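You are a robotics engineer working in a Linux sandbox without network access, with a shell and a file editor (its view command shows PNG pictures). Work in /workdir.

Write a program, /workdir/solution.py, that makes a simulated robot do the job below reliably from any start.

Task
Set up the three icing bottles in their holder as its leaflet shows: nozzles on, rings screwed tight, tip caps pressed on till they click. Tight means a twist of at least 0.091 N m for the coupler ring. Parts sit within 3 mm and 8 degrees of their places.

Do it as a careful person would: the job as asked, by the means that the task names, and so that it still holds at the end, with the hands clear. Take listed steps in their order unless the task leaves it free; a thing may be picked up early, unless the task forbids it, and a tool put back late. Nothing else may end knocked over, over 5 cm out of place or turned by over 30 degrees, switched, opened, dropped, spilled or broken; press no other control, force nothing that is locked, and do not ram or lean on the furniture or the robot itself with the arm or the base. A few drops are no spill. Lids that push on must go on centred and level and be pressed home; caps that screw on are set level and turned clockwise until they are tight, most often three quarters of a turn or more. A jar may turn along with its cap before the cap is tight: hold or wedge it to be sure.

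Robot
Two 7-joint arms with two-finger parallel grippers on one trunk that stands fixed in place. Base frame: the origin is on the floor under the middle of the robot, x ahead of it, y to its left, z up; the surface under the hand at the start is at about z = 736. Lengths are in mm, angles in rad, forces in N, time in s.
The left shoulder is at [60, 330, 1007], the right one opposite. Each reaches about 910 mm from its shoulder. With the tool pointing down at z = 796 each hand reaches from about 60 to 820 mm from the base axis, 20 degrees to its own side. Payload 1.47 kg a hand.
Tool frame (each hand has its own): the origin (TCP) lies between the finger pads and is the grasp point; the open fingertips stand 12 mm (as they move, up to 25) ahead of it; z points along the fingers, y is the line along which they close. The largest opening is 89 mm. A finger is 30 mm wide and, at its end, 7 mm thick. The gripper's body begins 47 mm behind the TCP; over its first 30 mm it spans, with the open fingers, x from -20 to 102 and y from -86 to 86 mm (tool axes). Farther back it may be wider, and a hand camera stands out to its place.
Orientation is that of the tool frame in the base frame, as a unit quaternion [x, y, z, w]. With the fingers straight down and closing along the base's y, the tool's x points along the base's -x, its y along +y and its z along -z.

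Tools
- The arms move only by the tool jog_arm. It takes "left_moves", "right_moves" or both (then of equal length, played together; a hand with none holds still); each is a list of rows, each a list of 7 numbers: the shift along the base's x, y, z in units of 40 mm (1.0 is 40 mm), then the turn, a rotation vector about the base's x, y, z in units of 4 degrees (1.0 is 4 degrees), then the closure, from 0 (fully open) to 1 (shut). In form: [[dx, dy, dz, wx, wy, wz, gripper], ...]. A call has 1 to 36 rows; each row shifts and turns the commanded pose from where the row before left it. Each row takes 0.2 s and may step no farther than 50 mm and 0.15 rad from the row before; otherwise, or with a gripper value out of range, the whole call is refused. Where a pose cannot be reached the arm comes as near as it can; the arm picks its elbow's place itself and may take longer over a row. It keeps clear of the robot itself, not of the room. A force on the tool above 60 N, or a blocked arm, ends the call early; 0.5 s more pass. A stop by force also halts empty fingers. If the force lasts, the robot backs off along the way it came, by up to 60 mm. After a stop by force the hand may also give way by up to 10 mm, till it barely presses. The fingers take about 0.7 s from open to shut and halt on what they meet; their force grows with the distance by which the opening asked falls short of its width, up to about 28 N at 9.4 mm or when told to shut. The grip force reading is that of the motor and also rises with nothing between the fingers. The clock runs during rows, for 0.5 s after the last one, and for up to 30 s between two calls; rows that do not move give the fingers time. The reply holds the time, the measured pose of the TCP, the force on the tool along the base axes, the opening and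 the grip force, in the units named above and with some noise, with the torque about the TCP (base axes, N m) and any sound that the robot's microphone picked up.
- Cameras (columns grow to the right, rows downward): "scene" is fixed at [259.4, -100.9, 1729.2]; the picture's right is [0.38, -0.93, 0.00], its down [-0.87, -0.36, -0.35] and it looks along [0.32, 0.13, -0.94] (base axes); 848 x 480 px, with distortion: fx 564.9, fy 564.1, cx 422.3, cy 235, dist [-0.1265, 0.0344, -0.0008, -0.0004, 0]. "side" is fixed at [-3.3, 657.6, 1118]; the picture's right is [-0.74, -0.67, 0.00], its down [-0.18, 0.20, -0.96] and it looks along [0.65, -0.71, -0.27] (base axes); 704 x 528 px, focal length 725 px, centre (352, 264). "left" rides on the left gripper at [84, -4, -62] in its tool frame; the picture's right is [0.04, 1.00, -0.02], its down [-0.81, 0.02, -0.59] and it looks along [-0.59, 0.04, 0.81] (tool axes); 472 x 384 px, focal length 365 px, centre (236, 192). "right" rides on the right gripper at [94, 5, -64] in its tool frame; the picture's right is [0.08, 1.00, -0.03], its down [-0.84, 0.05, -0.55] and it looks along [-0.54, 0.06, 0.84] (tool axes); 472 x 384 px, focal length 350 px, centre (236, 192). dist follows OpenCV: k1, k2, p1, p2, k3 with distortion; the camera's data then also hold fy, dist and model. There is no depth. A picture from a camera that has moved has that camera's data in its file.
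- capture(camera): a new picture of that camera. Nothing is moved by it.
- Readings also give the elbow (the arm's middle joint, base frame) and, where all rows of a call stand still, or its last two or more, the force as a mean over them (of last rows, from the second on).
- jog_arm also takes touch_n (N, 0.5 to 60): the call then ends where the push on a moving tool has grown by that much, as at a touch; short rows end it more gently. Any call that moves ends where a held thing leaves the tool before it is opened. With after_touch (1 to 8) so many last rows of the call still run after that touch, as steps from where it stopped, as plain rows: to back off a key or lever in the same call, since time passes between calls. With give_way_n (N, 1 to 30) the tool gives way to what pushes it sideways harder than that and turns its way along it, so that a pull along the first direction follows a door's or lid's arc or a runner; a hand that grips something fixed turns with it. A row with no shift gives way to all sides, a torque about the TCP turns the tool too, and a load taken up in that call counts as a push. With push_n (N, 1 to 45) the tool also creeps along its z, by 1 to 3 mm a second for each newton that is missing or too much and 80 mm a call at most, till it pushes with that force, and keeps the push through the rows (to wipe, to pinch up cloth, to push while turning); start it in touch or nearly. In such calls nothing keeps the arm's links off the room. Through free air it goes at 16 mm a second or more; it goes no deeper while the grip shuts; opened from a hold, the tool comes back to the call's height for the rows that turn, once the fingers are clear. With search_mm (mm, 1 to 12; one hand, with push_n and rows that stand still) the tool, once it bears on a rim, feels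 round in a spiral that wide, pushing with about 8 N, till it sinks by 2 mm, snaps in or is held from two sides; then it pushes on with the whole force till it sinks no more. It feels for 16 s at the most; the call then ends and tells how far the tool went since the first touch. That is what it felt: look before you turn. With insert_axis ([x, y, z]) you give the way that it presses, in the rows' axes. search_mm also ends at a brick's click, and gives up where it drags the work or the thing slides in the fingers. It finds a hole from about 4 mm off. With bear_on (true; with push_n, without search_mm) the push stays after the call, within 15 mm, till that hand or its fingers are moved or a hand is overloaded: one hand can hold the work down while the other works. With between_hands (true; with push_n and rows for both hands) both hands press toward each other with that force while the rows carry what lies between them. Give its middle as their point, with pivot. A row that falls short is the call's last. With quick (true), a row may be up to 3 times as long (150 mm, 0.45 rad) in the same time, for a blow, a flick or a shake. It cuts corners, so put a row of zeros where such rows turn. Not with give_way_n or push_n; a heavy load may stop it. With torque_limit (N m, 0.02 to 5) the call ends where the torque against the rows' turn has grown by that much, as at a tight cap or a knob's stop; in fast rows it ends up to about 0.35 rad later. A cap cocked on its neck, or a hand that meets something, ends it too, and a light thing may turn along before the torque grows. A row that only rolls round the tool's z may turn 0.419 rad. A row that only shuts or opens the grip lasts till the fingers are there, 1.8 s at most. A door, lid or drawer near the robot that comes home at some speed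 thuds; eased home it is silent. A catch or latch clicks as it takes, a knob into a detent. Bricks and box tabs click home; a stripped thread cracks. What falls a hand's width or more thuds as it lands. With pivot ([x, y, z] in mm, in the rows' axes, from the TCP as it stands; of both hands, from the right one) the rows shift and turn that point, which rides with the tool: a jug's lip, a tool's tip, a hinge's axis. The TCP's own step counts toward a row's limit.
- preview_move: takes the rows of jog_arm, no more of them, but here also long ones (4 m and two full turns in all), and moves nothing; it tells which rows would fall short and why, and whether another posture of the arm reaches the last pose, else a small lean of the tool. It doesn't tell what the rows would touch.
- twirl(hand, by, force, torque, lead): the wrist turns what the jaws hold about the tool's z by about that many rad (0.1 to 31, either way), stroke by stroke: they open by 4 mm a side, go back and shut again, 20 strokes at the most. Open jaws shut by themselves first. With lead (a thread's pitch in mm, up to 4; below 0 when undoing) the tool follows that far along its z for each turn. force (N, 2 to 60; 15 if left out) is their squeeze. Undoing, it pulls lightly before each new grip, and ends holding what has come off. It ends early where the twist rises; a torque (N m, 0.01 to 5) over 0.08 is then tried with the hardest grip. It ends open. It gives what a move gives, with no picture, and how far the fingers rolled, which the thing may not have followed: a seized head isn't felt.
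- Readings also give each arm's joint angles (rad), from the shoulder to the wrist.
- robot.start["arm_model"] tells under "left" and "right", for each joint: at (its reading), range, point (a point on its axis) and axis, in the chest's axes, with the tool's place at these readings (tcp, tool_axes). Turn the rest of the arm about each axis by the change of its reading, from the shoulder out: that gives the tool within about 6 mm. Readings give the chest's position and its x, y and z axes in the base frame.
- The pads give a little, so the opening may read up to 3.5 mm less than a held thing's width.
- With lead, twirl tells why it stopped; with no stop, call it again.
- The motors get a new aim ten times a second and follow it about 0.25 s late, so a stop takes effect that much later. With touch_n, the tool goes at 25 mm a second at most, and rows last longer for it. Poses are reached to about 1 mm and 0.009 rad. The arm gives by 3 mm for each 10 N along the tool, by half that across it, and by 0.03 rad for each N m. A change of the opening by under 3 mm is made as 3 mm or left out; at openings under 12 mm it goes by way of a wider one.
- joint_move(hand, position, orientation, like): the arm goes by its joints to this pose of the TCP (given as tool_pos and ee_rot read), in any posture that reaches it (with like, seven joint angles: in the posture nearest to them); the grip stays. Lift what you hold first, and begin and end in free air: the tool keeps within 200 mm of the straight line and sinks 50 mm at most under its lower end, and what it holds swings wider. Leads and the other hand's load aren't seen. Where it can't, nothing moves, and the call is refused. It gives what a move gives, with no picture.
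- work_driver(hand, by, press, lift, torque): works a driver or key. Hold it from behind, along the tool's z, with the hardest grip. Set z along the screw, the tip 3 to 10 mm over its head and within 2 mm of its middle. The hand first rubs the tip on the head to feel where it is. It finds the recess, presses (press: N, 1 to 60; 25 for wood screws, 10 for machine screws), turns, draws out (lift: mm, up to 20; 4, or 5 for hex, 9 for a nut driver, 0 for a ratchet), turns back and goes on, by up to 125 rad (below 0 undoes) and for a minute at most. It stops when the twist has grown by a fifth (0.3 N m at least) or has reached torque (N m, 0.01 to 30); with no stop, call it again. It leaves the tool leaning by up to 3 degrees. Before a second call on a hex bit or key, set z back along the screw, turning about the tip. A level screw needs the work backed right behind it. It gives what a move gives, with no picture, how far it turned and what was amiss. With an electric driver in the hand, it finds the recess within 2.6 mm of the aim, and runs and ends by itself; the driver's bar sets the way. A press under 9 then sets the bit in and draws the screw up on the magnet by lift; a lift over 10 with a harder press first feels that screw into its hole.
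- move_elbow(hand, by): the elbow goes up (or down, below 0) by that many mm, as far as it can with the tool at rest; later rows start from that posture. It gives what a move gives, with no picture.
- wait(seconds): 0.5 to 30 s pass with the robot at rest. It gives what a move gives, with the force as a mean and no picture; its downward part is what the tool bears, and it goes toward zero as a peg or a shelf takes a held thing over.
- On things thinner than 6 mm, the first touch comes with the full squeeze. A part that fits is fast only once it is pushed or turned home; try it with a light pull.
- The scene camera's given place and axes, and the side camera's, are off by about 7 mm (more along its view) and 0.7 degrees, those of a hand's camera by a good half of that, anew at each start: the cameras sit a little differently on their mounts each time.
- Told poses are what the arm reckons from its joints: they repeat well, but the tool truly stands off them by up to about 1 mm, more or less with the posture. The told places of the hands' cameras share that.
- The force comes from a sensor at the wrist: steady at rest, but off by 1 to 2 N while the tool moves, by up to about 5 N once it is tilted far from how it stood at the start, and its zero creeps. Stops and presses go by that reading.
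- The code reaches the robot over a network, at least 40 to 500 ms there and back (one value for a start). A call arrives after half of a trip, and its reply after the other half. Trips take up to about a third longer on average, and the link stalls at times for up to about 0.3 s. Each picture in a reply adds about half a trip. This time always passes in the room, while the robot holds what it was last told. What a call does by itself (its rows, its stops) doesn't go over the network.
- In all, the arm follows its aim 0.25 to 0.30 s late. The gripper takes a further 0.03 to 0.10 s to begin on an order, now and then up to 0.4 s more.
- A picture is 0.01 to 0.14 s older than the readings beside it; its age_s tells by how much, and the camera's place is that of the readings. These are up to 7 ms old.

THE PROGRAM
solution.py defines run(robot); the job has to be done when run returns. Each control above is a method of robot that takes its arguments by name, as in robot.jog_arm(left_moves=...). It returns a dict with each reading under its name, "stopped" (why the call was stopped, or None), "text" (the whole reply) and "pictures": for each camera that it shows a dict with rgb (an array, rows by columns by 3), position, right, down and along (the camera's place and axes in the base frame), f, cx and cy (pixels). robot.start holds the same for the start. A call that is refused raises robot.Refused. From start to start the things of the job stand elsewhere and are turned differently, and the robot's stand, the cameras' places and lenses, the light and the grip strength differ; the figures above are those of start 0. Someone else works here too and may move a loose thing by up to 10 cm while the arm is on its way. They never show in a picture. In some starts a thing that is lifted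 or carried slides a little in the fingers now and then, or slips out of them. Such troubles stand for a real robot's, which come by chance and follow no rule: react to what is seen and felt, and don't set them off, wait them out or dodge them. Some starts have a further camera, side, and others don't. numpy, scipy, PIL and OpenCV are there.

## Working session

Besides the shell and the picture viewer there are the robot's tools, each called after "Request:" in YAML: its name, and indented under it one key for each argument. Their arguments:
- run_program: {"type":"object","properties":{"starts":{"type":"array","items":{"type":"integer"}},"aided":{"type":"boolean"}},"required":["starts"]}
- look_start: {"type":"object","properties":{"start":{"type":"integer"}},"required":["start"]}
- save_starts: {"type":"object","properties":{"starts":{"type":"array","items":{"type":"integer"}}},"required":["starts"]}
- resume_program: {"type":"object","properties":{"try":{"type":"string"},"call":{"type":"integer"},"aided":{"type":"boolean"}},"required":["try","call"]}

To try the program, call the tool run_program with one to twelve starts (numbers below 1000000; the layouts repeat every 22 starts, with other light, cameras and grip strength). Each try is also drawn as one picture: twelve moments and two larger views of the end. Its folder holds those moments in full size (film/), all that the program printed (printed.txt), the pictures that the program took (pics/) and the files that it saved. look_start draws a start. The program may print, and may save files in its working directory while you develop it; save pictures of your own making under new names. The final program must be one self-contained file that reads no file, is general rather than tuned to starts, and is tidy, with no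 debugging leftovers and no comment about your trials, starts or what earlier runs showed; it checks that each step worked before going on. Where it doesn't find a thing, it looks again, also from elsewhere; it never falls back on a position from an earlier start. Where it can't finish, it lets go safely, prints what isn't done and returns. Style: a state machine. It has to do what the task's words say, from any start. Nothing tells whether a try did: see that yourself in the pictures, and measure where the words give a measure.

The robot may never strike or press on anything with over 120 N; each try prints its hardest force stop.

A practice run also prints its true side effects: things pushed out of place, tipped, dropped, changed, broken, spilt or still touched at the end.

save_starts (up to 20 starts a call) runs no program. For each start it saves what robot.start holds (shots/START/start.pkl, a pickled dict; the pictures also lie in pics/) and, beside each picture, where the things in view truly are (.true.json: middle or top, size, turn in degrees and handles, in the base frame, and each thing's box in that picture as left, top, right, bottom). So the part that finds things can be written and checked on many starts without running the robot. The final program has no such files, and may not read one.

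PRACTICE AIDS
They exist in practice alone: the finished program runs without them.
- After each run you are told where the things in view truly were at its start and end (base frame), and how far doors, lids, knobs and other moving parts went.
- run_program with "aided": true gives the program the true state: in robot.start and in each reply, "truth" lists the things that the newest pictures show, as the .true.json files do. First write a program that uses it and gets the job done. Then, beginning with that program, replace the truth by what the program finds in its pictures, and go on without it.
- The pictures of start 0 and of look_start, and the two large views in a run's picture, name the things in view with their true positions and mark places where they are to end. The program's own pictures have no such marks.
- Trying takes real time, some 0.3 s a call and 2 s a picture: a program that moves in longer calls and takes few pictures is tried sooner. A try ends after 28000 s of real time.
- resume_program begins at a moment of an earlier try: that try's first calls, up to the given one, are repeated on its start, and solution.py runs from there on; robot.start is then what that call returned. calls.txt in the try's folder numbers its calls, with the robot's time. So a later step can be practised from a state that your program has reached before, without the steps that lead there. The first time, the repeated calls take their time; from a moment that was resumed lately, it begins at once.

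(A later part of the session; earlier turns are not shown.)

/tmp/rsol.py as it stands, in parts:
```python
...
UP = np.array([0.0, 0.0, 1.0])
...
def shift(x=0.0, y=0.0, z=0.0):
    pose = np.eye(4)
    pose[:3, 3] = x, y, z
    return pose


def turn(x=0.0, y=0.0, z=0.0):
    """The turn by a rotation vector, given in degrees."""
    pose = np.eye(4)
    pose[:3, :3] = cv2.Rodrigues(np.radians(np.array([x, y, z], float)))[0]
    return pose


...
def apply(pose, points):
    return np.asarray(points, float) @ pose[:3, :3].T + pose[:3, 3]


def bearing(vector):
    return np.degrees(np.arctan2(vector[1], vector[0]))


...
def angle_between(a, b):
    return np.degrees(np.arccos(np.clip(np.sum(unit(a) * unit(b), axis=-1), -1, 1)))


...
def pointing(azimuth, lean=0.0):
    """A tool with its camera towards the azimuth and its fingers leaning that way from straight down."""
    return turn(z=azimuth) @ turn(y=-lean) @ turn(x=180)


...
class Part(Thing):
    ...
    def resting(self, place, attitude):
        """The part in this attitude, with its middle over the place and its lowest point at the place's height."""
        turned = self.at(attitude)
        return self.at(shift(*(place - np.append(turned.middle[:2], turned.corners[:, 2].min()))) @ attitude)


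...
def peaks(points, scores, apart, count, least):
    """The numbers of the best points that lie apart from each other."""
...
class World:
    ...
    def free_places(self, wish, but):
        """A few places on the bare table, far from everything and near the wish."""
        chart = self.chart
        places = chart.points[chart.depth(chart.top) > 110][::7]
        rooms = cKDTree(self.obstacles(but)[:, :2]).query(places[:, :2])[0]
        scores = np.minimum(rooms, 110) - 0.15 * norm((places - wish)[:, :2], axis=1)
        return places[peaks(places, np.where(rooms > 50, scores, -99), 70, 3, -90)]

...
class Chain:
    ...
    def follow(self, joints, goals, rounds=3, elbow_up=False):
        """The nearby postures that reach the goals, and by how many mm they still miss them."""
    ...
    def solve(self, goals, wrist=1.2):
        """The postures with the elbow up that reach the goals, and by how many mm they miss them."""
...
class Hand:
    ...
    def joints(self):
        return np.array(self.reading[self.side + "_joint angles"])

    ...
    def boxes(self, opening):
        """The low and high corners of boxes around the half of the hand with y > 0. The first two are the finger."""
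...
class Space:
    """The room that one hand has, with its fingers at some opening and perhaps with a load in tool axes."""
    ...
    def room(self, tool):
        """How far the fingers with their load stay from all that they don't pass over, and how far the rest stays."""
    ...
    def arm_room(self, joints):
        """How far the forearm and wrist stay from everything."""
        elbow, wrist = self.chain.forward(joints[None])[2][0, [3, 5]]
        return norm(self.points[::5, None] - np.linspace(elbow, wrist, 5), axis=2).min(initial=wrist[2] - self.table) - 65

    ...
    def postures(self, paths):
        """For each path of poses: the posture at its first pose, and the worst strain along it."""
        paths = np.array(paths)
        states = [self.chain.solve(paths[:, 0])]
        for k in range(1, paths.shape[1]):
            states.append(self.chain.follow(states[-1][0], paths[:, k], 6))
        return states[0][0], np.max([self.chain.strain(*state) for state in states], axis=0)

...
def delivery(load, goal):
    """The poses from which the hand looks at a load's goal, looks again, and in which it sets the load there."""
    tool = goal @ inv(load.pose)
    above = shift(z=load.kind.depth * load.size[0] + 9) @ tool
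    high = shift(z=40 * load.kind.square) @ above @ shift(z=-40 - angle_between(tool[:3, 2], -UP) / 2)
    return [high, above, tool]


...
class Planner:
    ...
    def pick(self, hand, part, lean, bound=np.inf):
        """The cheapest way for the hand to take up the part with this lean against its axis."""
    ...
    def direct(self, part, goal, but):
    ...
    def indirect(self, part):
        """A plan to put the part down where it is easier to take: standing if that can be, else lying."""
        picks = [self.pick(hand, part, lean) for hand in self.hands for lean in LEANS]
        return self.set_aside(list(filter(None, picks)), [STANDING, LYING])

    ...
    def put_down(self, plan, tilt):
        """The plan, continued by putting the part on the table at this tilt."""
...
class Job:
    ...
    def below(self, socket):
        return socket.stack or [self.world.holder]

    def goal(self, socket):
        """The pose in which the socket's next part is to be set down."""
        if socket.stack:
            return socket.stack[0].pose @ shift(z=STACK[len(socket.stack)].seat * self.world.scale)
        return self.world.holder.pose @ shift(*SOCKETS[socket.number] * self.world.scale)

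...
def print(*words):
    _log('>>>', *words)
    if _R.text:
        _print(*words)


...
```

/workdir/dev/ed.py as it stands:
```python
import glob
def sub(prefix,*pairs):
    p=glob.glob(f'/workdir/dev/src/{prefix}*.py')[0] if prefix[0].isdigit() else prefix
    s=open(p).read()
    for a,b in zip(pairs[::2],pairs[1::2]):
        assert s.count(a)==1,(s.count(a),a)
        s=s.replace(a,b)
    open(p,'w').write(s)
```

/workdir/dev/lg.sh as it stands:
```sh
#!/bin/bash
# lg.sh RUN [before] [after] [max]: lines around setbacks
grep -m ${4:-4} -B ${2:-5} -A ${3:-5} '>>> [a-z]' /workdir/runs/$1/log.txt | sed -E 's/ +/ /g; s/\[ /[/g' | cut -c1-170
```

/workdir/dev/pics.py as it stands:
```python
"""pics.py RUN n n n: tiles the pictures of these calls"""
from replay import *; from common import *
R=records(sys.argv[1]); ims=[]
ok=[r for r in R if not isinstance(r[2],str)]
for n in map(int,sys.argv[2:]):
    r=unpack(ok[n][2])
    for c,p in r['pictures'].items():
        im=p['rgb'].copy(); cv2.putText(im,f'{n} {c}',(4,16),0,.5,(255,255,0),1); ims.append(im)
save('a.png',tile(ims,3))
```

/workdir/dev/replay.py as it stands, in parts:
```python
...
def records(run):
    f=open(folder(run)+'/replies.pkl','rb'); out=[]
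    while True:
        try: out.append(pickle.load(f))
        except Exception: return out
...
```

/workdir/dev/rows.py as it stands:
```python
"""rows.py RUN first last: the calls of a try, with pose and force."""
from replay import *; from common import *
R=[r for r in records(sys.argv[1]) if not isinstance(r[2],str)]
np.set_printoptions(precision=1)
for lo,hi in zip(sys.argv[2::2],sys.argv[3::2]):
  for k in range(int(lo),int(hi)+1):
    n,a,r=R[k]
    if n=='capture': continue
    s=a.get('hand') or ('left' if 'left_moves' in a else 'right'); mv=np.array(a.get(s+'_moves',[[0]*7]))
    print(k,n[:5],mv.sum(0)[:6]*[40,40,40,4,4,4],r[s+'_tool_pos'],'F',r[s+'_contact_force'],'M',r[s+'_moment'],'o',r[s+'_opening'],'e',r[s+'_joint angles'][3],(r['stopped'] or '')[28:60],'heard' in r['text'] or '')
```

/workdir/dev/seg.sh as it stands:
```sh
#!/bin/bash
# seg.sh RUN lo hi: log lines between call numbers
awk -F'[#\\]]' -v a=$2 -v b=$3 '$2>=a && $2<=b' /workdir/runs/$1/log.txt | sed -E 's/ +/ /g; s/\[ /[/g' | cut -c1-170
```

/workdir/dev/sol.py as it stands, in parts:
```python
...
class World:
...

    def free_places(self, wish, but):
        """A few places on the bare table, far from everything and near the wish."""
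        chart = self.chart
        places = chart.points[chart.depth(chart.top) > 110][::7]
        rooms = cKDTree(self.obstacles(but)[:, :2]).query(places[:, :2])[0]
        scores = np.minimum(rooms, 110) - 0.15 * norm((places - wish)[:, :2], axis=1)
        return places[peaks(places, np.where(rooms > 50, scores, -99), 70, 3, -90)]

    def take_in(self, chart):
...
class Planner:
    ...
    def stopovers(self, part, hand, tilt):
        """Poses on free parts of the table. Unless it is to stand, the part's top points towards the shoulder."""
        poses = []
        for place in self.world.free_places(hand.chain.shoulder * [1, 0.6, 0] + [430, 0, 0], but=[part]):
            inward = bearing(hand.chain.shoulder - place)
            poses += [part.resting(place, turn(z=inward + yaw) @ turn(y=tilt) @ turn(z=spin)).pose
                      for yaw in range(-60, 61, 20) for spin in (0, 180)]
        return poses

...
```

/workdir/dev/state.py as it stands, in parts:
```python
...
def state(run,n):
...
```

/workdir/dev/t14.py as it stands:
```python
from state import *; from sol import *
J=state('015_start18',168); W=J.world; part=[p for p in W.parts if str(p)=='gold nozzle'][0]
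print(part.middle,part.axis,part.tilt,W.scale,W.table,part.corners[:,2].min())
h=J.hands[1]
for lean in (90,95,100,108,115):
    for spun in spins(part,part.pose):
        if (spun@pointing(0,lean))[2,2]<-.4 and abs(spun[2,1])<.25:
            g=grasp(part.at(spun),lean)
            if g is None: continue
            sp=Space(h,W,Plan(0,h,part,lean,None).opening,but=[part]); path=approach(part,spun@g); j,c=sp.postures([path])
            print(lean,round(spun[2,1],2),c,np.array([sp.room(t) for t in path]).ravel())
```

View /workdir/view/a.png

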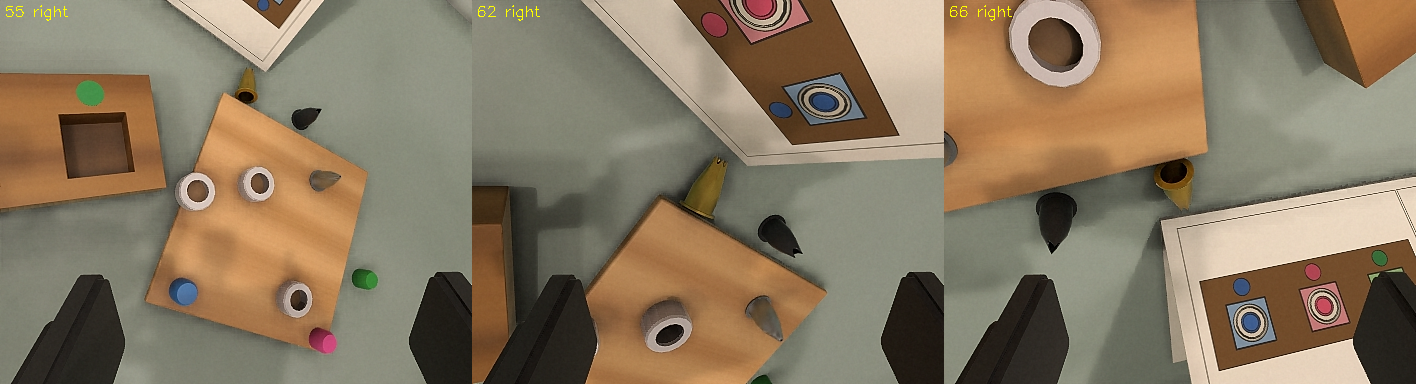

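```bash
cd /workdir/dev; python3 - <<'E'
import ed
ed.sub('60','LEANS = (0, 12, -12, 24, -24, 35, -35, 45, -45, 55, -55, 65, -65, 78, -78, 90, -90, 95, 100, 108, 115, -115, -122, 130, -130)',
'LEANS = [0] + [side * lean for lean in (12, 24, 35, 45, 55, 65, 78, 90, 95, 100, 108, 115, 122, 130) for side in (1, -1)]',
'(0, -14, -28)','(0, -14, -26, -31)',
'''    def direct(self, part, goal, but):
        best''','''    def direct(self, part, goal, but, flattest):
        """A plan to bring the part to the goal in one grip that leans no more than this."""
        best''','abs(lean) > 100 or','abs(lean) > flattest or')
ed.sub('70','''        plans = [(socket, self.planner.direct(part, self.goal(socket), self.below(socket))) for socket, part in pairs]
''','''        plans = [(socket, self.planner.direct(part, self.goal(socket), self.below(socket), socket.flattest))
                 for socket, part in pairs]
''','''    def pop(self):
''','''    @property
    def flattest(self):
        """How far a hand may lean here. Nearly level hands see little, so they are the last resort."""
        return 55 if self.setbacks[self.stage] < 5 else 100

    def pop(self):
''')
E
python3 build.py debug; cat > t15.py <<'E'
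from state import *; from sol import *; import time
J=state('015_start18',168); W=J.world; part=[p for p in W.parts if str(p)=='gold nozzle'][0]
for k in range(3):
    t=time.time(); p=J.planner.indirect(part); print(p and (p.lean,p.hand.side,round(p.cost),p.stopover[:3,3],angle_between(p.stopover[:3,2],UP)),round(time.time()-t))
    if angle_between(p.stopover[:3,2],UP)<45: break
    part.pose=part.resting(p.stopover[:3,3]*[1,1,0]+UP*W.table,turn(z=bearing(p.stopover[:3,2]))@turn(y=102)).pose
E
python3 t15.py
```

```text
None 0Traceback (most recent call last):
  File "/workdir/dev/t15.py", line 5, in <module>
    if angle_between(p.stopover[:3,2],UP)<45: break
                     ^^^^^^^^^^
AttributeError: 'NoneType' object has no attribute 'stopover'
```

```bash
cd /workdir/dev; sed -i 's/for lean in (90,95,100,108,115)/for lean in (-90,-95,-100,-108,-115,-122)/' t14.py; cat >> t14.py <<'E'
tool=path[2]; local=apply(inv(tool),sp.points)[:,None]; local[...,1]=abs(local[...,1]); gaps=np.maximum(sp.boxes[:,0]-local,local-sp.boxes[:,1]).max(2)
print(gaps.min(0)); print(apply(inv(W.leaflet.pose),sp.points[gaps.argmin(0)]).round()); print(apply(inv(W.leaflet.pose),part.middle),j,h.chain.low,h.chain.high)
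E
python3 t14.py
```

```text
[ 737.51 -165.43  746.25] [ 0.97  0.1  -0.21] 102.04157511152611 0.9901360693157114 739.769906044999 738.617853719991
-95 -0.0 [inf] [34.42 22.06 13.68  3.96  6.67  0.3  30.08 16.7 ]
-100 -0.0 [inf] [39.68 30.6  14.66 10.27  8.25  8.21 29.8  23.35]
-108 -0.0 [inf] [48.1  45.97 16.66 24.34  9.1  17.69 29.55 33.55]
[ 7.22 15.1  17.69 29.54 24.05 38.36 20.66 49.11 69.29 52.97]
[[ 210.    0.    0.]
 [ 183.  -46.    8.]
 [ 210.   15.   29.]
 [ 195.   24.   47.]
 [ 210.   30.   59.]
 [ 210.   45.   88.]
 [ 195.   54.  106.]
 [ 161. -162.   34.]
 [ 151. -169.   34.]
 [ 210.   75.  147.]]
[199.08 -23.06   6.48] [[ 0.24  0.83  0.    1.22 -0.02  0.99 -2.99]] [-3.05 -2.02 -3.05 -0.05 -3.05 -1.66 -3.05] [3.05 2.06 3.05 3.16 3.05 3.11 3.05]
```

```bash
cd /workdir/dev; cat > t16.py <<'E'
from state import *; from sol import *
J=state('015_start18',168)
for h in J.hands:
  c=h.chain
  for r in (300,500,700):
    g=(shift(60+r,c.shoulder[1],770)@pointing(175))[None]; j,m=c.solve(g); out=[j[0,6].round(2)]
    for sw in (-.4,.4):
        k=j.copy(); k[:,2]=sw; k,m=c.follow(k,g,8,elbow_up=True); out+= [k[0],m.round(1)]
    print(h.side,r,*out)
E
python3 t16.py
```

```text
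left 300 3.05 [ 0.37 -0.11 -0.4   2.85 -0.11  0.39  3.13] [0.] [-0.37 -0.11  0.4   2.85  0.11  0.39  2.97] [0.]
left 500 3.05 [ 0.4   0.45 -0.4   2.12  0.29  0.63  2.85] [0.] [-0.4   0.45  0.4   2.12 -0.29  0.63  3.26] [0.]
left 700 3.05 [ 0.2   1.11 -0.4   0.95  0.39  1.15  2.9 ] [0.] [-0.2   1.11  0.4   0.95 -0.39  1.15  3.21] [0.]
right 300 -3.05 [ 0.37 -0.11 -0.4   2.85 -0.11  0.39 -2.97] [0.] [-0.37 -0.11  0.4   2.85  0.11  0.39 -3.13] [0.]
right 500 -3.05 [ 0.4   0.45 -0.4   2.12  0.29  0.63 -3.26] [0.] [-0.4   0.45  0.4   2.12 -0.29  0.63 -2.85] [0.]
right 700 -3.05 [ 0.2   1.12 -0.4   0.94  0.39  1.15 -3.21] [0.] [-0.2   1.12  0.4   0.94 -0.39  1.15 -2.9 ] [0.]
```

```bash
cd /workdir/dev; python3 - <<'E'
import ed
ed.sub('50','''        flipped = abs(joints[:, 4]) > np.pi / 2
''','''        flipped, wound = abs(joints[:, 4]) > np.pi / 2, abs(joints[:, 6]) > self.high[6] - 0.15
        if wound.any():  # an elbow that stands a little aside gives the last joint room
            joints[wound, 2] = -0.6 * np.sign(joints[wound, 6])
            joints[wound], miss[wound] = self.follow(joints[wound], goals[wound], 8, elbow_fixed=True)
''','rounds=3, elbow_up=False','rounds=3, elbow_fixed=False','if elbow_up:','if elbow_fixed:','16, elbow_up=True','16, elbow_fixed=True')
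E
python3 build.py debug; python3 t15.py
```

```text
(-108, 'right', 25, array([433.57, -87.18, 750.79]), np.float64(90.0)) 2
(95, 'left', 79, array([384.13, 144.34, 745.45]), np.float64(31.000000000190717)) 5
```

```bash
cd /workdir/dev; cat >> t15.py <<'E'
for h in J.hands:
  print(W.free_places(h.chain.shoulder * [1, 0.6, 0] + [430, 0, 0], but=[part]).round().ravel())
  for lean in (95,100):
    p=J.planner.pick(h,part,lean)
    for tilt in (-26,-31):
        q=p and J.planner.put_down(p,tilt)
        if q:
            sp=Space(h,W,p.opening,but=[part]); path=delivery(p.load,q.stopover); j,c=sp.postures([path])
            print(h.side,lean,tilt,round(p.cost),round(q.cost),q.stopover[:3,3].round(),j,c,sp.room(path[2]),sp.arm_room(j[0]))
E
python3 t15.py | sed 's/np.float64//g'
```

```text
(-108, 'right', 25, array([433.57, -87.18, 750.79]), (90.0)) 2
(95, 'left', 79, array([384.13, 144.34, 745.45]), (31.000000000190717)) 5
[396. 216. 740. 384. 136. 740. 392. 288. 740.]
left 95 -31 15 79 [384. 144. 745.] [[-0.26  0.21  0.    2.55  1.14  1.25 -2.76]] [20.39] ((79.89301533387116), (14.444414487593122)) 188.05328029355553
[ 412. -184.  740.  404. -256.  740.  420.  -96.  740.]
```

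```bash
cd /workdir/dev; python3 - <<'E'
import ed
ed.sub('45','''    def free_places(self, wish, but):
        """A few places on the bare table, far from everything and near the wish."""
''','''    def free_places(self, shoulder, but):
        """A few places on the bare table that are far from everything, some nearer to the shoulder and some farther."""
''','''        scores = np.minimum(rooms, 110) - 0.15 * norm((places - wish)[:, :2], axis=1)
        return places[peaks(places, np.where(rooms > 50, scores, -99), 70, 3, -90)]
''','''        scores = np.where(rooms > 50, np.minimum(rooms, 110), -99) - 0.05 * abs(places[:, 1] - 0.5 * shoulder[1])
        reaches = norm((places - shoulder)[:, :2], axis=1)
        return [places[k] for reach in (430, 580) for k in peaks(places, scores - 0.3 * abs(reaches - reach), 70, 3, 0)]
''')
ed.sub('60','free_places(hand.chain.shoulder * [1, 0.6, 0] + [430, 0, 0], but=[part])','free_places(hand.chain.shoulder, but=[part])')
E
sed -i 's/W.free_places(h.chain.shoulder .*, but/np.array(W.free_places(h.chain.shoulder, but/; s/but=\[part\]).round().ravel())/but=[part])).round().ravel())/' t15.py; python3 build.py debug;python3 t15.py | sed 's/np.float64//g'
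```

```text
(-108, 'right', 25, array([389.96,  92.76, 750.79]), (90.0)) 2
(95, 'left', 50, array([ 406.92, -121.39,  745.45]), (31.000000000190717)) 13
[ 388.   48.  740.  328.   -8.  740.  396.  160.  740.  412. -128.  740.  348. -172.  740.  448.  -56.  740.]
left 95 -31 6 50 [ 407. -121.  745.] [[ 0.92  0.64  0.    2.66 -0.   -1.28 -0.  ]] [0.] ((73.95603287716861), (14.444414487593235)) 56.352188122913276
[420. -96. 740. 376. -40. 740. 316.  12. 740. 376. 156. 740. 316. 208. 740. 380.  80. 740.]
right 95 -31 30 75 [315. 200. 745.] [[ 0.73  0.67  0.    2.47 -0.74 -1.12 -0.  ]] [1.11] ((99.0), (14.444414487593235)) 56.371217154320334
```

```bash
cd /workdir/dev; python3 build.py debug; grep -c "elbow_fixed\|flattest\|def free_places(self, shoulder" ../solution.py
```

```text
9
```

Request:
run_program:
  starts: [11,18,21,5]
  aided: true

```text
start 11: the program ran to its end; ended at 1303 s after 795 calls; force stops 0; side effects: none; picture: runs/016_start11/film.png
truly, at the start (base frame, mm): bottle holder middle [605.0, 76.0, 749.0], turned -9.0 degrees; blue icing bottle middle [617.0, 472.0, 781.0], turned -112.0 degrees; star nozzle middle [709.0, -238.0, 740.0], turned 87.0 degrees; green icing bottle middle [481.0, 321.0, 781.0], turned -161.0 degrees; writing nozzle middle [480.0, -117.0, 748.0], turned -105.0 degrees; pink icing bottle middle [792.0, 415.0, 753.0], turned -100.0 degrees; leaf nozzle middle [693.0, -84.0, 756.0], turned 96.0 degrees; coupler ring middle [506.0, -301.0, 741.0], turned -104.0 degrees; blue tip cap middle [630.0, -226.0, 750.0], turned 170.0 degrees; coupler ring middle [608.0, -134.0, 748.0], turned -97.0 degrees; green tip cap middle [521.0, -201.0, 750.0], turned 130.0 degrees; coupler ring middle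 [576.0, -218.0, 748.0], turned -147.0 degrees; pink tip cap middle [638.0, -274.0, 742.0], turned 58.0 degrees; bottle board middle [623.0, 333.0, 738.0], turned -79.0 degrees; nozzle board middle [597.0, -164.0, 737.0], turned -93.0 degrees
truly, at the end (base frame, mm): bottle holder middle [605.0, 76.0, 749.0], turned -9.0 degrees; blue icing bottle middle [530.0, 95.0, 789.0], turned -99.0 degrees; star nozzle middle [391.0, 101.0, 748.0], turned -174.0 degrees; green icing bottle middle [607.0, 82.0, 789.0], turned 171.0 degrees; writing nozzle middle [607.0, 82.0, 843.0], turned -69.0 degrees; pink icing bottle middle [682.0, 70.0, 789.0], turned -100.0 degrees; leaf nozzle middle [682.0, 70.0, 843.0], turned 109.0 degrees; coupler ring middle [607.0, 82.0, 825.0], turned 72.0 degrees; blue tip cap middle [630.0, -226.0, 750.0], turned 170.0 degrees; coupler ring middle [608.0, -134.0, 748.0], turned -97.0 degrees; green tip cap middle [607.0, 82.0, 854.0], turned -157.0 degrees; coupler ring middle [682.0, 70.0, 825.0], turned 49.0 degrees; pink tip cap middle [682.0, 70.0, 854.0], turned 162.0 degrees; tea towel middle [441.0, -472.0, 754.0], its own corners [[575.0, -467.0, 734.0], [508.0, -414.0, 734.0], [308.0, -517.0, 734.0], [408.0, -486.0, 761.0]], 21% lying open; pink t-shirt middle [478.0, 699.0, 765.0], its own corners (two of the hem, then the upper outer ends) [[557.0, 700.0, 735.0], [485.0, 695.0, 735.0], [433.0, 799.0, 735.0], [529.0, 620.0, 735.0]], the middle of its top edge [395.0, 726.0, 738.0], 20% lying open; bottle board middle [623.0, 333.0, 738.0], turned -79.0 degrees
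put_aside: stopped in row 4 (left hand): the held thing left the tool; the commanded pose is now the measured one
take: the gold nozzle did not come up
search: the gold nozzle was not found
put_on: the white ring did not go into its seat (+5 mm)
Not done: the blue bottle has no nozzle.

start 18: the program ran to its end; ended at 825 s after 489 calls; force stops 0; side effects: none; picture: runs/016_start18/film.png
truly, at the start (base frame, mm): bottle holder middle [588.0, 12.0, 757.0], turned 118.0 degrees; green icing bottle middle [603.0, 404.0, 792.0], turned -123.0 degrees; star nozzle middle [739.0, -165.0, 747.0], turned 58.0 degrees; pink icing bottle middle [626.0, 288.0, 800.0], turned 14.0 degrees; writing nozzle middle [678.0, -269.0, 764.0], turned -73.0 degrees; blue icing bottle middle [698.0, 394.0, 792.0], turned -12.0 degrees; leaf nozzle middle [734.0, -235.0, 756.0], turned 145.0 degrees; coupler ring middle [619.0, -148.0, 755.0], turned -31.0 degrees; green tip cap middle [599.0, -355.0, 749.0], turned -171.0 degrees; coupler ring middle [646.0, -200.0, 755.0], turned -77.0 degrees; pink tip cap middle [530.0, -312.0, 756.0], turned 90.0 degrees; coupler ring middle [559.0, -270.0, 755.0], turned -4.0 degrees; blue tip cap middle [539.0, -165.0, 756.0], turned 142.0 degrees; nozzle board middle [618.0, -236.0, 743.0], turned -92.0 degrees; tea towel middle [462.0, -548.0, 760.0], its own corners [[597.0, -546.0, 741.0], [530.0, -491.0, 741.0], [328.0, -590.0, 741.0], [429.0, -561.0, 767.0]], 21% lying open; bottle board middle [625.0, 267.0, 744.0], turned -91.0 degrees
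truly, at the end (base frame, mm): bottle holder middle [589.0, 12.0, 757.0], turned 118.0 degrees; green icing bottle middle [622.0, -65.0, 800.0], turned -154.0 degrees; star nozzle middle [621.0, -65.0, 859.0], turned 84.0 degrees; pink icing bottle middle [583.0, 8.0, 800.0], turned -63.0 degrees; writing nozzle middle [583.0, 9.0, 859.0], turned -36.0 degrees; blue icing bottle middle [543.0, 83.0, 800.0], turned -62.0 degrees; leaf nozzle middle [543.0, 83.0, 859.0], turned -169.0 degrees; coupler ring middle [583.0, 8.0, 839.0], turned -84.0 degrees; green tip cap middle [621.0, -65.0, 870.0], turned -137.0 degrees; coupler ring middle [622.0, -65.0, 839.0], turned -170.0 degrees; pink tip cap middle [583.0, 9.0, 870.0], turned 127.0 degrees; coupler ring middle [543.0, 83.0, 839.0], turned -59.0 degrees; blue tip cap middle [543.0, 83.0, 870.0], turned 174.0 degrees; tea towel middle [462.0, -548.0, 760.0], its own corners [[597.0, -546.0, 741.0], [530.0, -491.0, 741.0], [328.0, -590.0, 741.0], [429.0, -561.0, 767.0]], 21% lying open; pink t-shirt middle [530.0, 622.0, 771.0], its own corners (two of the hem, then the upper outer ends) [[609.0, 621.0, 741.0], [537.0, 618.0, 741.0], [488.0, 724.0, 741.0], [579.0, 541.0, 741.0]], the middle of its top edge [448.0, 651.0, 745.0], 20% lying open
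Done: the three bottles stand in the holder with their nozzles, tight rings and clicked caps.

start 21: the program ran to its end; ended at 816 s after 457 calls; force stops 0; side effects: none; picture: runs/016_start21/film.png
truly, at the start (base frame, mm): bottle holder middle [599.0, -18.0, 754.0], turned -116.0 degrees; pink icing bottle middle [673.0, 188.0, 797.0], turned -78.0 degrees; star nozzle middle [831.0, -214.0, 762.0], turned -70.0 degrees; blue icing bottle middle [614.0, 369.0, 759.0], turned -82.0 degrees; writing nozzle middle [736.0, -383.0, 762.0], turned -93.0 degrees; green icing bottle middle [548.0, 349.0, 790.0], turned -95.0 degrees; leaf nozzle middle [826.0, -270.0, 762.0], turned -174.0 degrees; coupler ring middle [735.0, -227.0, 753.0], turned 112.0 degrees; pink tip cap middle [685.0, -263.0, 754.0], turned -84.0 degrees; coupler ring middle [639.0, -362.0, 753.0], turned -75.0 degrees; blue tip cap middle [656.0, -206.0, 754.0], turned -100.0 degrees; coupler ring middle [767.0, -318.0, 753.0], turned -99.0 degrees; green tip cap middle [722.0, -337.0, 754.0], turned -114.0 degrees; bottle board middle [631.0, 215.0, 740.0], turned -96.0 degrees; nozzle board middle [739.0, -287.0, 741.0], turned -95.0 degrees
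truly, at the end (base frame, mm): bottle holder middle [599.0, -18.0, 754.0], turned -116.0 degrees; pink icing bottle middle [643.0, 56.0, 798.0], turned -118.0 degrees; star nozzle middle [643.0, 56.0, 859.0], turned -46.0 degrees; blue icing bottle middle [606.0, -21.0, 798.0], turned -27.0 degrees; writing nozzle middle [605.0, -21.0, 859.0], turned -27.0 degrees; green icing bottle middle [568.0, -99.0, 798.0], turned -117.0 degrees; leaf nozzle middle [569.0, -98.0, 859.0], turned -148.0 degrees; coupler ring middle [568.0, -99.0, 839.0], turned -18.0 degrees; pink tip cap middle [643.0, 56.0, 871.0], turned -69.0 degrees; coupler ring middle [643.0, 56.0, 839.0], turned 165.0 degrees; blue tip cap middle [605.0, -21.0, 871.0], turned -84.0 degrees; coupler ring middle [606.0, -21.0, 839.0], turned 125.0 degrees; green tip cap middle [569.0, -98.0, 871.0], turned -75.0 degrees; pink t-shirt middle [464.0, 547.0, 768.0], its own corners (two of the hem, then the upper outer ends) [[542.0, 562.0, 738.0], [472.0, 544.0, 738.0], [403.0, 638.0, 738.0], [528.0, 478.0, 738.0]], the middle of its top edge [378.0, 559.0, 742.0], 20% lying open
put_on: the holder is not where it was
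Done: the three bottles stand in the holder with their nozzles, tight rings and clicked caps.

start 5: the program ran to its end; ended at 900 s after 517 calls; force stops 0; side effects: none; picture: runs/016_start5/film.png
truly, at the start (base frame, mm): bottle holder middle [618.0, 20.0, 748.0], turned 3.0 degrees; pink icing bottle middle [697.0, 347.0, 791.0], turned 18.0 degrees; star nozzle middle [568.0, -389.0, 747.0], turned -83.0 degrees; blue icing bottle middle [739.0, 292.0, 791.0], turned -132.0 degrees; writing nozzle middle [683.0, -310.0, 754.0], turned 13.0 degrees; green icing bottle middle [565.0, 369.0, 791.0], turned 29.0 degrees; leaf nozzle middle [723.0, -171.0, 754.0], turned 179.0 degrees; coupler ring middle [758.0, -273.0, 738.0], turned 165.0 degrees; pink tip cap middle [565.0, -279.0, 747.0], turned -159.0 degrees; coupler ring middle [560.0, -211.0, 746.0], turned 41.0 degrees; blue tip cap middle [584.0, -182.0, 747.0], turned -125.0 degrees; coupler ring middle [647.0, -260.0, 746.0], turned -109.0 degrees; green tip cap middle [708.0, -386.0, 740.0], turned 168.0 degrees; nozzle board middle [639.0, -255.0, 734.0], turned -84.0 degrees; bottle board middle [637.0, 295.0, 735.0], turned -90.0 degrees; tea towel middle [524.0, -598.0, 751.0], its own corners [[658.0, -584.0, 731.0], [587.0, -536.0, 731.0], [394.0, -652.0, 731.0], [492.0, -614.0, 758.0]], 21% lying open
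truly, at the end (base frame, mm): bottle holder middle [618.0, 21.0, 748.0], turned 2.0 degrees; pink icing bottle middle [534.0, 26.0, 791.0], turned 2.0 degrees; star nozzle middle [534.0, 26.0, 850.0], turned -49.0 degrees; blue icing bottle middle [618.0, 28.0, 791.0], turned -89.0 degrees; writing nozzle middle [619.0, 28.0, 850.0], turned 38.0 degrees; green icing bottle middle [702.0, 31.0, 791.0], turned 2.0 degrees; leaf nozzle middle [702.0, 31.0, 850.0], turned -173.0 degrees; coupler ring middle [618.0, 28.0, 830.0], turned -40.0 degrees; pink tip cap middle [534.0, 26.0, 861.0], turned -126.0 degrees; coupler ring middle [534.0, 26.0, 830.0], turned -177.0 degrees; blue tip cap middle [619.0, 28.0, 861.0], turned -42.0 degrees; coupler ring middle [702.0, 31.0, 830.0], turned 46.0 degrees; green tip cap middle [702.0, 31.0, 861.0], turned -169.0 degrees; pink t-shirt middle [484.0, 573.0, 762.0], its own corners (two of the hem, then the upper outer ends) [[563.0, 579.0, 732.0], [491.0, 570.0, 732.0], [433.0, 670.0, 731.0], [541.0, 497.0, 731.0]], the middle of its top edge [400.0, 594.0, 735.0], 20% lying open; tea towel middle [524.0, -598.0, 751.0], its own corners [[658.0, -584.0, 731.0], [587.0, -536.0, 731.0], [394.0, -652.0, 731.0], [492.0, -614.0, 758.0]], 21% lying open
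screw: the ring is not between the fingers
screw: the ring is not between the fingers
screw: the ring is not between the fingers
screw: the ring is not between the fingers
screw: the ring is not between the fingers
put_on: stopped in row 4 (right hand): the held thing left the tool; the commanded pose is now the measured one
Done: the three bottles stand in the holder with their nozzles, tight rings and clicked caps.
```

```bash
cd /workdir/dev; awk '/TAKE gold nozzle/{f=1} f{print} /was not found/{exit}' ../runs/016_start11/log.txt | sed -E 's/ +/ /g; s/\[ /[/g' | cut -c1-150 | grep -v "stereo" | head -70; ./lg.sh 016_start11 13 5 4 | tail -19
```

```text
[445 #269] TAKE gold nozzle right lean 100 cost 14 socket 0 stopover
[457 #275] track gold nozzle 0.64 by [-0.1 0.1 -0. 0. 0. -0.7] err [-0.9 -0.1 0.2] tilt 102/102
[461 #277] track gold nozzle 0.67 by [0.8 0.3 -0.2 -0. 0. -0.3] err [-0.1 0.1 0. ] tilt 102/102
[466 #281] PUT_ASIDE
[466 #282] load 0.92 by [0.2 0.1 0. -0. 0.1 0. ] err [-0.7 0.2 -0.4] tilt 102/102 open 15.5
[477 #286] touch 4 left [-0.5 0.4 -48.9] F [-0.2 -0.3 -0.2]
[481 #289] SEARCH
[494 #297] found gold nozzle 0.62 err [0.5 1.4 0.6] tilt 102/102 doubtful
[494 #297] STUDY
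[510 #308] found gold nozzle 0.64 err [0.8 0.9 0.5] tilt 102/102 doubtful
[510 #308] TAKE gold nozzle right lean -100 cost 6 socket 0 stopover
[521 #313] track gold nozzle 0.83 by [-0.5 -0.5 -0. -0. -0. -0.1] err [0.3 0.4 0.5] tilt 102/102
[525 #315] track gold nozzle 0.79 by [0.2 0.4 -0.1 0. 0. -0.2] err [0.4 0.8 0.4] tilt 102/102
[530 #319] PUT_ASIDE
[530 #320] load 0.83 by [-0. 0.1 -0.1 -0. 0.3 -0. ] err [0.2 -0.4 0.1] tilt 102/102 open 15.5
[541 #324] touch 4 left [-0.4 -0.7 -49.6] F [-0.4 -0.1 0.2]
[545 #327] SEARCH
[558 #338] found gold nozzle 0.73 err [-0.4 -0.6 1. ] tilt 102/102 doubtful
[558 #338] STUDY
[574 #349] found gold nozzle 0.77 err [-0.3 -0.2 0.7] tilt 102/102 doubtful
[574 #349] TAKE gold nozzle left lean -100 cost 9 socket 0 stopover
[583 #352] track gold nozzle 0.88 by [0. -0.1 -0. -0. 0. -0.3] err [-0.3 -0.3 0.6] tilt 102/102
[587 #354] track gold nozzle 0.86 by [-0.1 0.1 -0.1 0. 0. 0.2] err [-0.3 -0.2 0.6] tilt 102/102
[592 #358] PUT_ASIDE
[592 #359] load 0.76 by [-0.1 -0.4 0.1 -0.1 -0.6 -0.4] err [-0.7 -0.1 0.5] tilt 101/102 open 15.5
[602 #363] touch 4 left [-0.4 -0.2 -49.5] F [-0.5 0.4 0.1]
[606 #366] SEARCH
[614 #374] found gold nozzle 0.60 err [-0.6 -0.6 0.6] tilt 102/102 doubtful
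[614 #374] STUDY
[630 #385] found gold nozzle 0.77 err [-0. -0.1 0.7] tilt 102/102 doubtful
[630 #385] TAKE gold nozzle left lean -100 cost 4 socket 0 stopover
[641 #390] track gold nozzle 0.86 by [0.1 0.3 -0. 0. 0. -0.1] err [0.1 0.2 0.6] tilt 102/102
[645 #392] track gold nozzle 0.86 by [0.1 -0.1 -0.1 0. 0. -0.1] err [0.3 0.1 0.6] tilt 102/102
[650 #396] ! jog_arm stopped in row 3 (left hand): the held thing left the tool; the commanded pose is now the measured one
[650 #396] >>> take: the gold nozzle did not come up
[650 #396] RECOVER
[652 #398] SEARCH
[924 #572] >>> search: the gold nozzle was not found
[1085 #663] track white ring 0.88 by [0.1 -0.2 -0.1 -0. 0. -0. ] err [-0.7 0.2 -0.6] tilt 0/0
[1089 #667] PUT_ON
[1094 #671] load 0.68 by [0.4 -0.2 -0. -0. 0.2 0. ] err [0.3 0.4 -0. ] tilt 0/0 open 28.1
[1094 #671] track base 0.87 by [-0.4 0. 0. 0. 0. 0.3] err [-0.7 0. -0.6] tilt 0/0
[1096 #673] load 0.96 by [0.2 0.1 -0. 0.1 0.2 0. ] err [0.5 0.8 0.6] tilt 1/0 open 28.1
[1096 #673] track base 0.85 by [0.1 0.1 -0. 0. 0. 0.3] err [-0.6 0.2 -0.6] tilt 0/0
[1101 #674] touch 4 left [0. 0. -16.1] F [-0.2 0.4 0.5]
[1103 #676] touch 4 left [-0.1 -0.4 -18.1] F [-0.1 0.2 -0.2]
[1105 #678] touch 4 left [-0.8 -0.7 -18. ] F [-0.3 0.3 -0.4]
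[1108 #680] touch 4 left [0.1 -0.2 -18.7] F [0.3 0.6 0.5]
[1111 #682] touch 4 left [-0.1 0.2 -15.9] F [-0.6 0.1 0.5]
[1113 #684] touch 4 left [-0.8 -0.4 -17.2] F [-0.2 0.4 0.2]
[1115 #686] touch 4 left [0.7 0.3 -17.4] F [-0.2 0.6 -0.2]
[1116 #687] >>> put_on: the white ring did not go into its seat (+5 mm)
[1116 #687] RECOVER
[1118 #688] PUT_ON
[1120 #691] load 0.72 by [-0.2 0.2 -0. 0.1 0.5 0. ] err [0.4 0.6 -0.6] tilt 0/1 open 28.1
[1120 #691] track base 0.77 by [-0.2 -0.3 0. 0. 0. -0.5] err [-0.8 -0.1 -0.6] tilt 0/0
[1122 #693] load 0.79 by [-0.1 -0.2 0. -0.1 -0. 0. ] err [-0. -0.1 -0.3] tilt 0/0 open 28.1
```

```bash
cd /workdir/dev; ./lg.sh 016_start21 4 3 1; echo ======; ./lg.sh 016_start5 5 2 6 | head -70
```

```text
[271 #146] load 0.87 by [-0.3 0. -0. -0.2 -0.3 -0.1] err [-0.3 -0. -0.8] tilt 1/0 open 17.6
[271 #146] track green bottle 0.98 by [-1.4 -0.1 0. 0. 0. 0.5] err [-0.9 0.5 -0.1] tilt 0/0
[274 #148] load 0.90 by [-0.2 0.3 -0. -0.1 -0.2 -0.1] err [-0.4 0.4 -1.3] tilt 0/0 open 17.6
[274 #148] track green bottle 0.00 by [0.2 -0.4 -0. 0. 0. 0. ] err [-0.7 0.1 -0.1] tilt 0/0
[274 #148] >>> put_on: the holder is not where it was
[274 #148] RECOVER
[276 #149] PUT_ASIDE
[276 #150] load 0.82 by [0.2 -0.1 0. -0.1 0. -0. ] err [0.4 0.1 -0.6] tilt 0/0 open 17.6
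======
[431 #245] touch 4 left [0.2 -0.5 -12.3] F [-0.1 -0.4 1.2]
[435 #248] CHECK
[435 #249] track white ring 0.78 by [1.1 -0.4 -0. 0.1 0.2 0. ] err [-0.4 -0.3 -0.6] tilt 0/0
[435 #249] SCREW
[447 #256] track base 0.80 by [2. 0.3 0.1 0. 0. 0.3] err [0.5 0.5 -1.6] tilt 0/0
[450 #258] >>> screw: the ring is not between the fingers
[450 #258] RECOVER
[452 #261] SCREW
[456 #265] track base 0.81 by [0.3 -0.3 0. 0. 0. 0.1] err [0.8 0.1 -1.6] tilt 0/0
[459 #267] >>> screw: the ring is not between the fingers
[459 #267] RECOVER
[462 #270] SCREW
[466 #274] track base 0.81 by [-0.1 -0. 0. 0. 0. 0. ] err [0.8 0.1 -1.7] tilt 0/0
[469 #276] >>> screw: the ring is not between the fingers
[469 #276] RECOVER
[472 #279] SCREW
[477 #283] track base 0.82 by [-0. -0. -0. 0. 0. 0.] err [0.7 0.1 -1.7] tilt 0/0
[479 #285] >>> screw: the ring is not between the fingers
[479 #285] RECOVER
[482 #288] SCREW
[487 #292] track base 0.77 by [0.3 0.3 -0. 0. 0. -0.1] err [1. 0.4 -1.7] tilt 0/0
[489 #294] >>> screw: the ring is not between the fingers
[489 #294] RECOVER
[492 #297] SCREW
--
[735 #419] TAKE blue cap right lean 0 cost 0 socket 1 
[740 #422] track blue cap 0.98 by [-0.1 -0.6 -0. 0. -0. 0. ] err [-0.8 -0.2 -0.8] tilt 0/0
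[744 #424] track blue cap 0.97 by [-0.1 -0.2 -0. 0. 0. -0. ] err [-0.9 -0.4 -0.8] tilt 0/0
[750 #428] PUT_ON
[751 #429] ! jog_arm stopped in row 4 (right hand): the held thing left the tool; the commanded pose is now the measured one
[751 #429] >>> put_on: stopped in row 4 (right hand): the held thing left the tool; the commanded pose is now the measured one
[751 #429] RECOVER
[753 #431] SEARCH
```

```bash
cd /workdir/dev; grep holder ../runs/016_start5/log.txt | head -2; python3 rows.py 016_start5 257 258 266 267 300 305 | cut -c1-200; ./seg.sh 016_start5 297 330; ./seg.sh 016_start5 431 450; ./lg.sh 016_start11 6 8 1
```

```text
[49 #28]   holder err [-0.4  1.1 -1.3] tilt 0/0 0.997
[900 #517] >>> Done: the three bottles stand in the holder with their nozzles, tight rings and clicked caps.
257 jog_a [  3.   -0.2 -70.2   0.2   0.2  -0. ] [698.5, 31.7, 923.1] F [-0.2, 0.4, -0.5] M [-0.06, -0.01, 0.0] o 40.8 e 0.463  
258 jog_a [0. 0. 0. 0. 0. 0.] [698.5, 31.7, 923.1] F [-0.2, 0.6, -0.7] M [-0.08, -0.01, 0.01] o 0.0 e 0.463  
266 jog_a [  3.1  -1.9 -69.3   0.2   0.2   0.1] [698.7, 33.0, 922.1] F [0.1, -0.2, -0.2] M [0.04, 0.02, 0.0] o 40.8 e 0.508  
267 jog_a [0. 0. 0. 0. 0. 0.] [698.3, 33.1, 921.4] F [0.1, 0.0, -0.3] M [0.01, 0.02, 0.01] o 0.0 e 0.483  
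300 jog_a [ 3.4 -2.3  0.9  0.1  0.1  0.1] [699.2, 32.8, 921.9] F [-0.1, -0.1, 0.0] M [0.02, 0.0, 0.01] o 40.8 e 0.41  
302 jog_a [  2.4  -1.6 -69.1   0.1   0.1   0.1] [701.3, 30.9, 853.0] F [0.1, 0.0, 0.0] M [0.0, 0.03, 0.01] o 40.8 e 0.761  
303 jog_a [0. 0. 0. 0. 0. 0.] [701.3, 31.0, 853.2] F [0.1, 0.0, 0.2] M [0.01, 0.02, 0.01] o 31.2 e 0.761  
304 jog_a [   0.     0.    -2.5    0.     0.  -280. ] [701.5, 30.6, 850.7] F [0.0, 0.5, 1.8] M [0.04, -0.05, 0.0] o 31.2 e 0.742  
305 jog_a [0. 0. 0. 0. 0. 0.] [701.3, 31.0, 849.6] F [-0.2, -0.1, 0.0] M [0.02, -0.01, 0.01] o 40.3 e 0.745  
[492 #297] SCREW
[496 #301] track base 0.82 by [-0.4 -0.2 -0. 0. 0. -0.1] err [0.6 0.2 -1.7] tilt 0/0
[511 #304] turn -280 lim 0.08 stop False z 850.7 M [0.04, -0.05, 0.0] F [0.0, 0.5, 1.8] open 31.2
[529 #308] turn -280 lim 0.08 stop False z 847.5 M [0.04, -0.03, 0.01] F [-0.4, 0.2, 2.6] open 30.7
[541 #312] turn -280 lim 0.08 stop True z 846.3 M [-0.03, 0.0, 0.0] F [0.0, -0.4, -0.2] open 31.7
[545 #315] turn -40 lim 0.18 stop True z 846.3 M [0.0, 0.03, 0.01] F [0.3, 0.1, 0.1] open 31.7
[547 #317] CHECK
[547 #318] track white ring 0.61 by [-0.5 -0.4 0. 0.1 0.1 0. ] err [0.2 -0.3 -1.1] tilt 0/0
[547 #318] TAKE white ring right lean 0 cost 0 socket 0 
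[557 #324] track white ring 0.91 by [-0.2 0.5 -0. -0. 0. -0. ] err [0.1 -0.2 -0.3] tilt 0/0
[561 #326] track white ring 0.81 by [0.3 -0.3 -0.1 0. 0. 0. ] err [0.5 -0.5 -0.4] tilt 0/0
[567 #330] PUT_ON
[753 #431] SEARCH
[764 #438] stereo [583. -182.4 744.4]
[764 #438] found blue cap 0.79 err [0.4 -0.2 -0.8] tilt 90/90 doubtful
[764 #438] STUDY
[782 #449] found blue cap 0.86 err [0.3 -0.2 -0.3] tilt 90/90 doubtful
[782 #449] choose cpu 16
[782 #449] TAKE blue cap right lean 65 cost 37 socket 1 stopover
[221 #130] TAKE pink bottle left lean 100 cost 17 socket 2 stopover
[235 #137] track pink bottle 0.90 by [0.2 -0.1 -0. 0. -0. 0.2] err [-0.1 -0.2 0.6] tilt 90/90
[239 #139] track pink bottle 0.83 by [0.2 0.1 -0. 0. 0. 0.1] err [0.1 -0. 0.6] tilt 90/90
[244 #143] PUT_ASIDE
[244 #144] load 0.87 by [-0.1 -0.1 -0.4 -0.1 -0.5 -0. ] err [-0.4 -0.8 0.8] tilt 91/90 open 38.0
[252 #148] ! jog_arm heard: thud stopped in row 4 (left hand): the held thing left the tool; the commanded pose is now the measured one
[252 #148] >>> put_aside: stopped in row 4 (left hand): the held thing left the tool; the commanded pose is now the measured one
[252 #148] RECOVER
[256 #150] SEARCH
[271 #160] stereo [296.8 -200.4 748.4]
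[271 #160] found pink bottle 0.83 err [-0.6 -0.6 0.6] tilt 90/90 doubtful
[271 #160] STUDY
[288 #170] found pink bottle 0.78 err [-0.8 -0.6 0.1] tilt 90/90 doubtful
[288 #170] TAKE pink bottle right lean -90 cost 1 socket 2 stopover
[300 #174] track pink bottle 0.94 by [-0.1 0.2 -0. 0. -0. -0. ] err [-0.8 -0.4 0.1] tilt 90/90
```

```bash
cd /workdir/dev; ./seg.sh 016_start11 398 470 | head -12; python3 - <<'E'
from replay import *
R=[r for r in records('016_start11') if not isinstance(r[2],str)]
c=[n for n in range(394,430) if R[n][0]=='capture']; print(c)
import os; os.system('python3 pics.py 016_start11 '+' '.join(map(str,[n for n in c if R[n][1]['camera']!='scene'][:6])))
E
```

```text
[652 #398] SEARCH
[661 #406] stereo [380.1 107.6 748.4]
[672 #415] stereo [389.4 95.9 748.4]
[682 #421] stereo [674.4 95.9 748.4]
[692 #427] stereo [380.1 107.6 748.4]
[712 #436] stereo [389.4 95.9 748.4]
[726 #442] stereo [594.4 105.9 748.4]
[739 #448] stereo [704.4 95.9 748.4]
[755 #457] stereo [400. -550. 748.4]
[763 #463] stereo [400. -330. 748.4]
[770 #469] stereo [400. -110. 748.4]
[395, 403, 406, 409, 412, 415, 418, 421, 424, 427]
```

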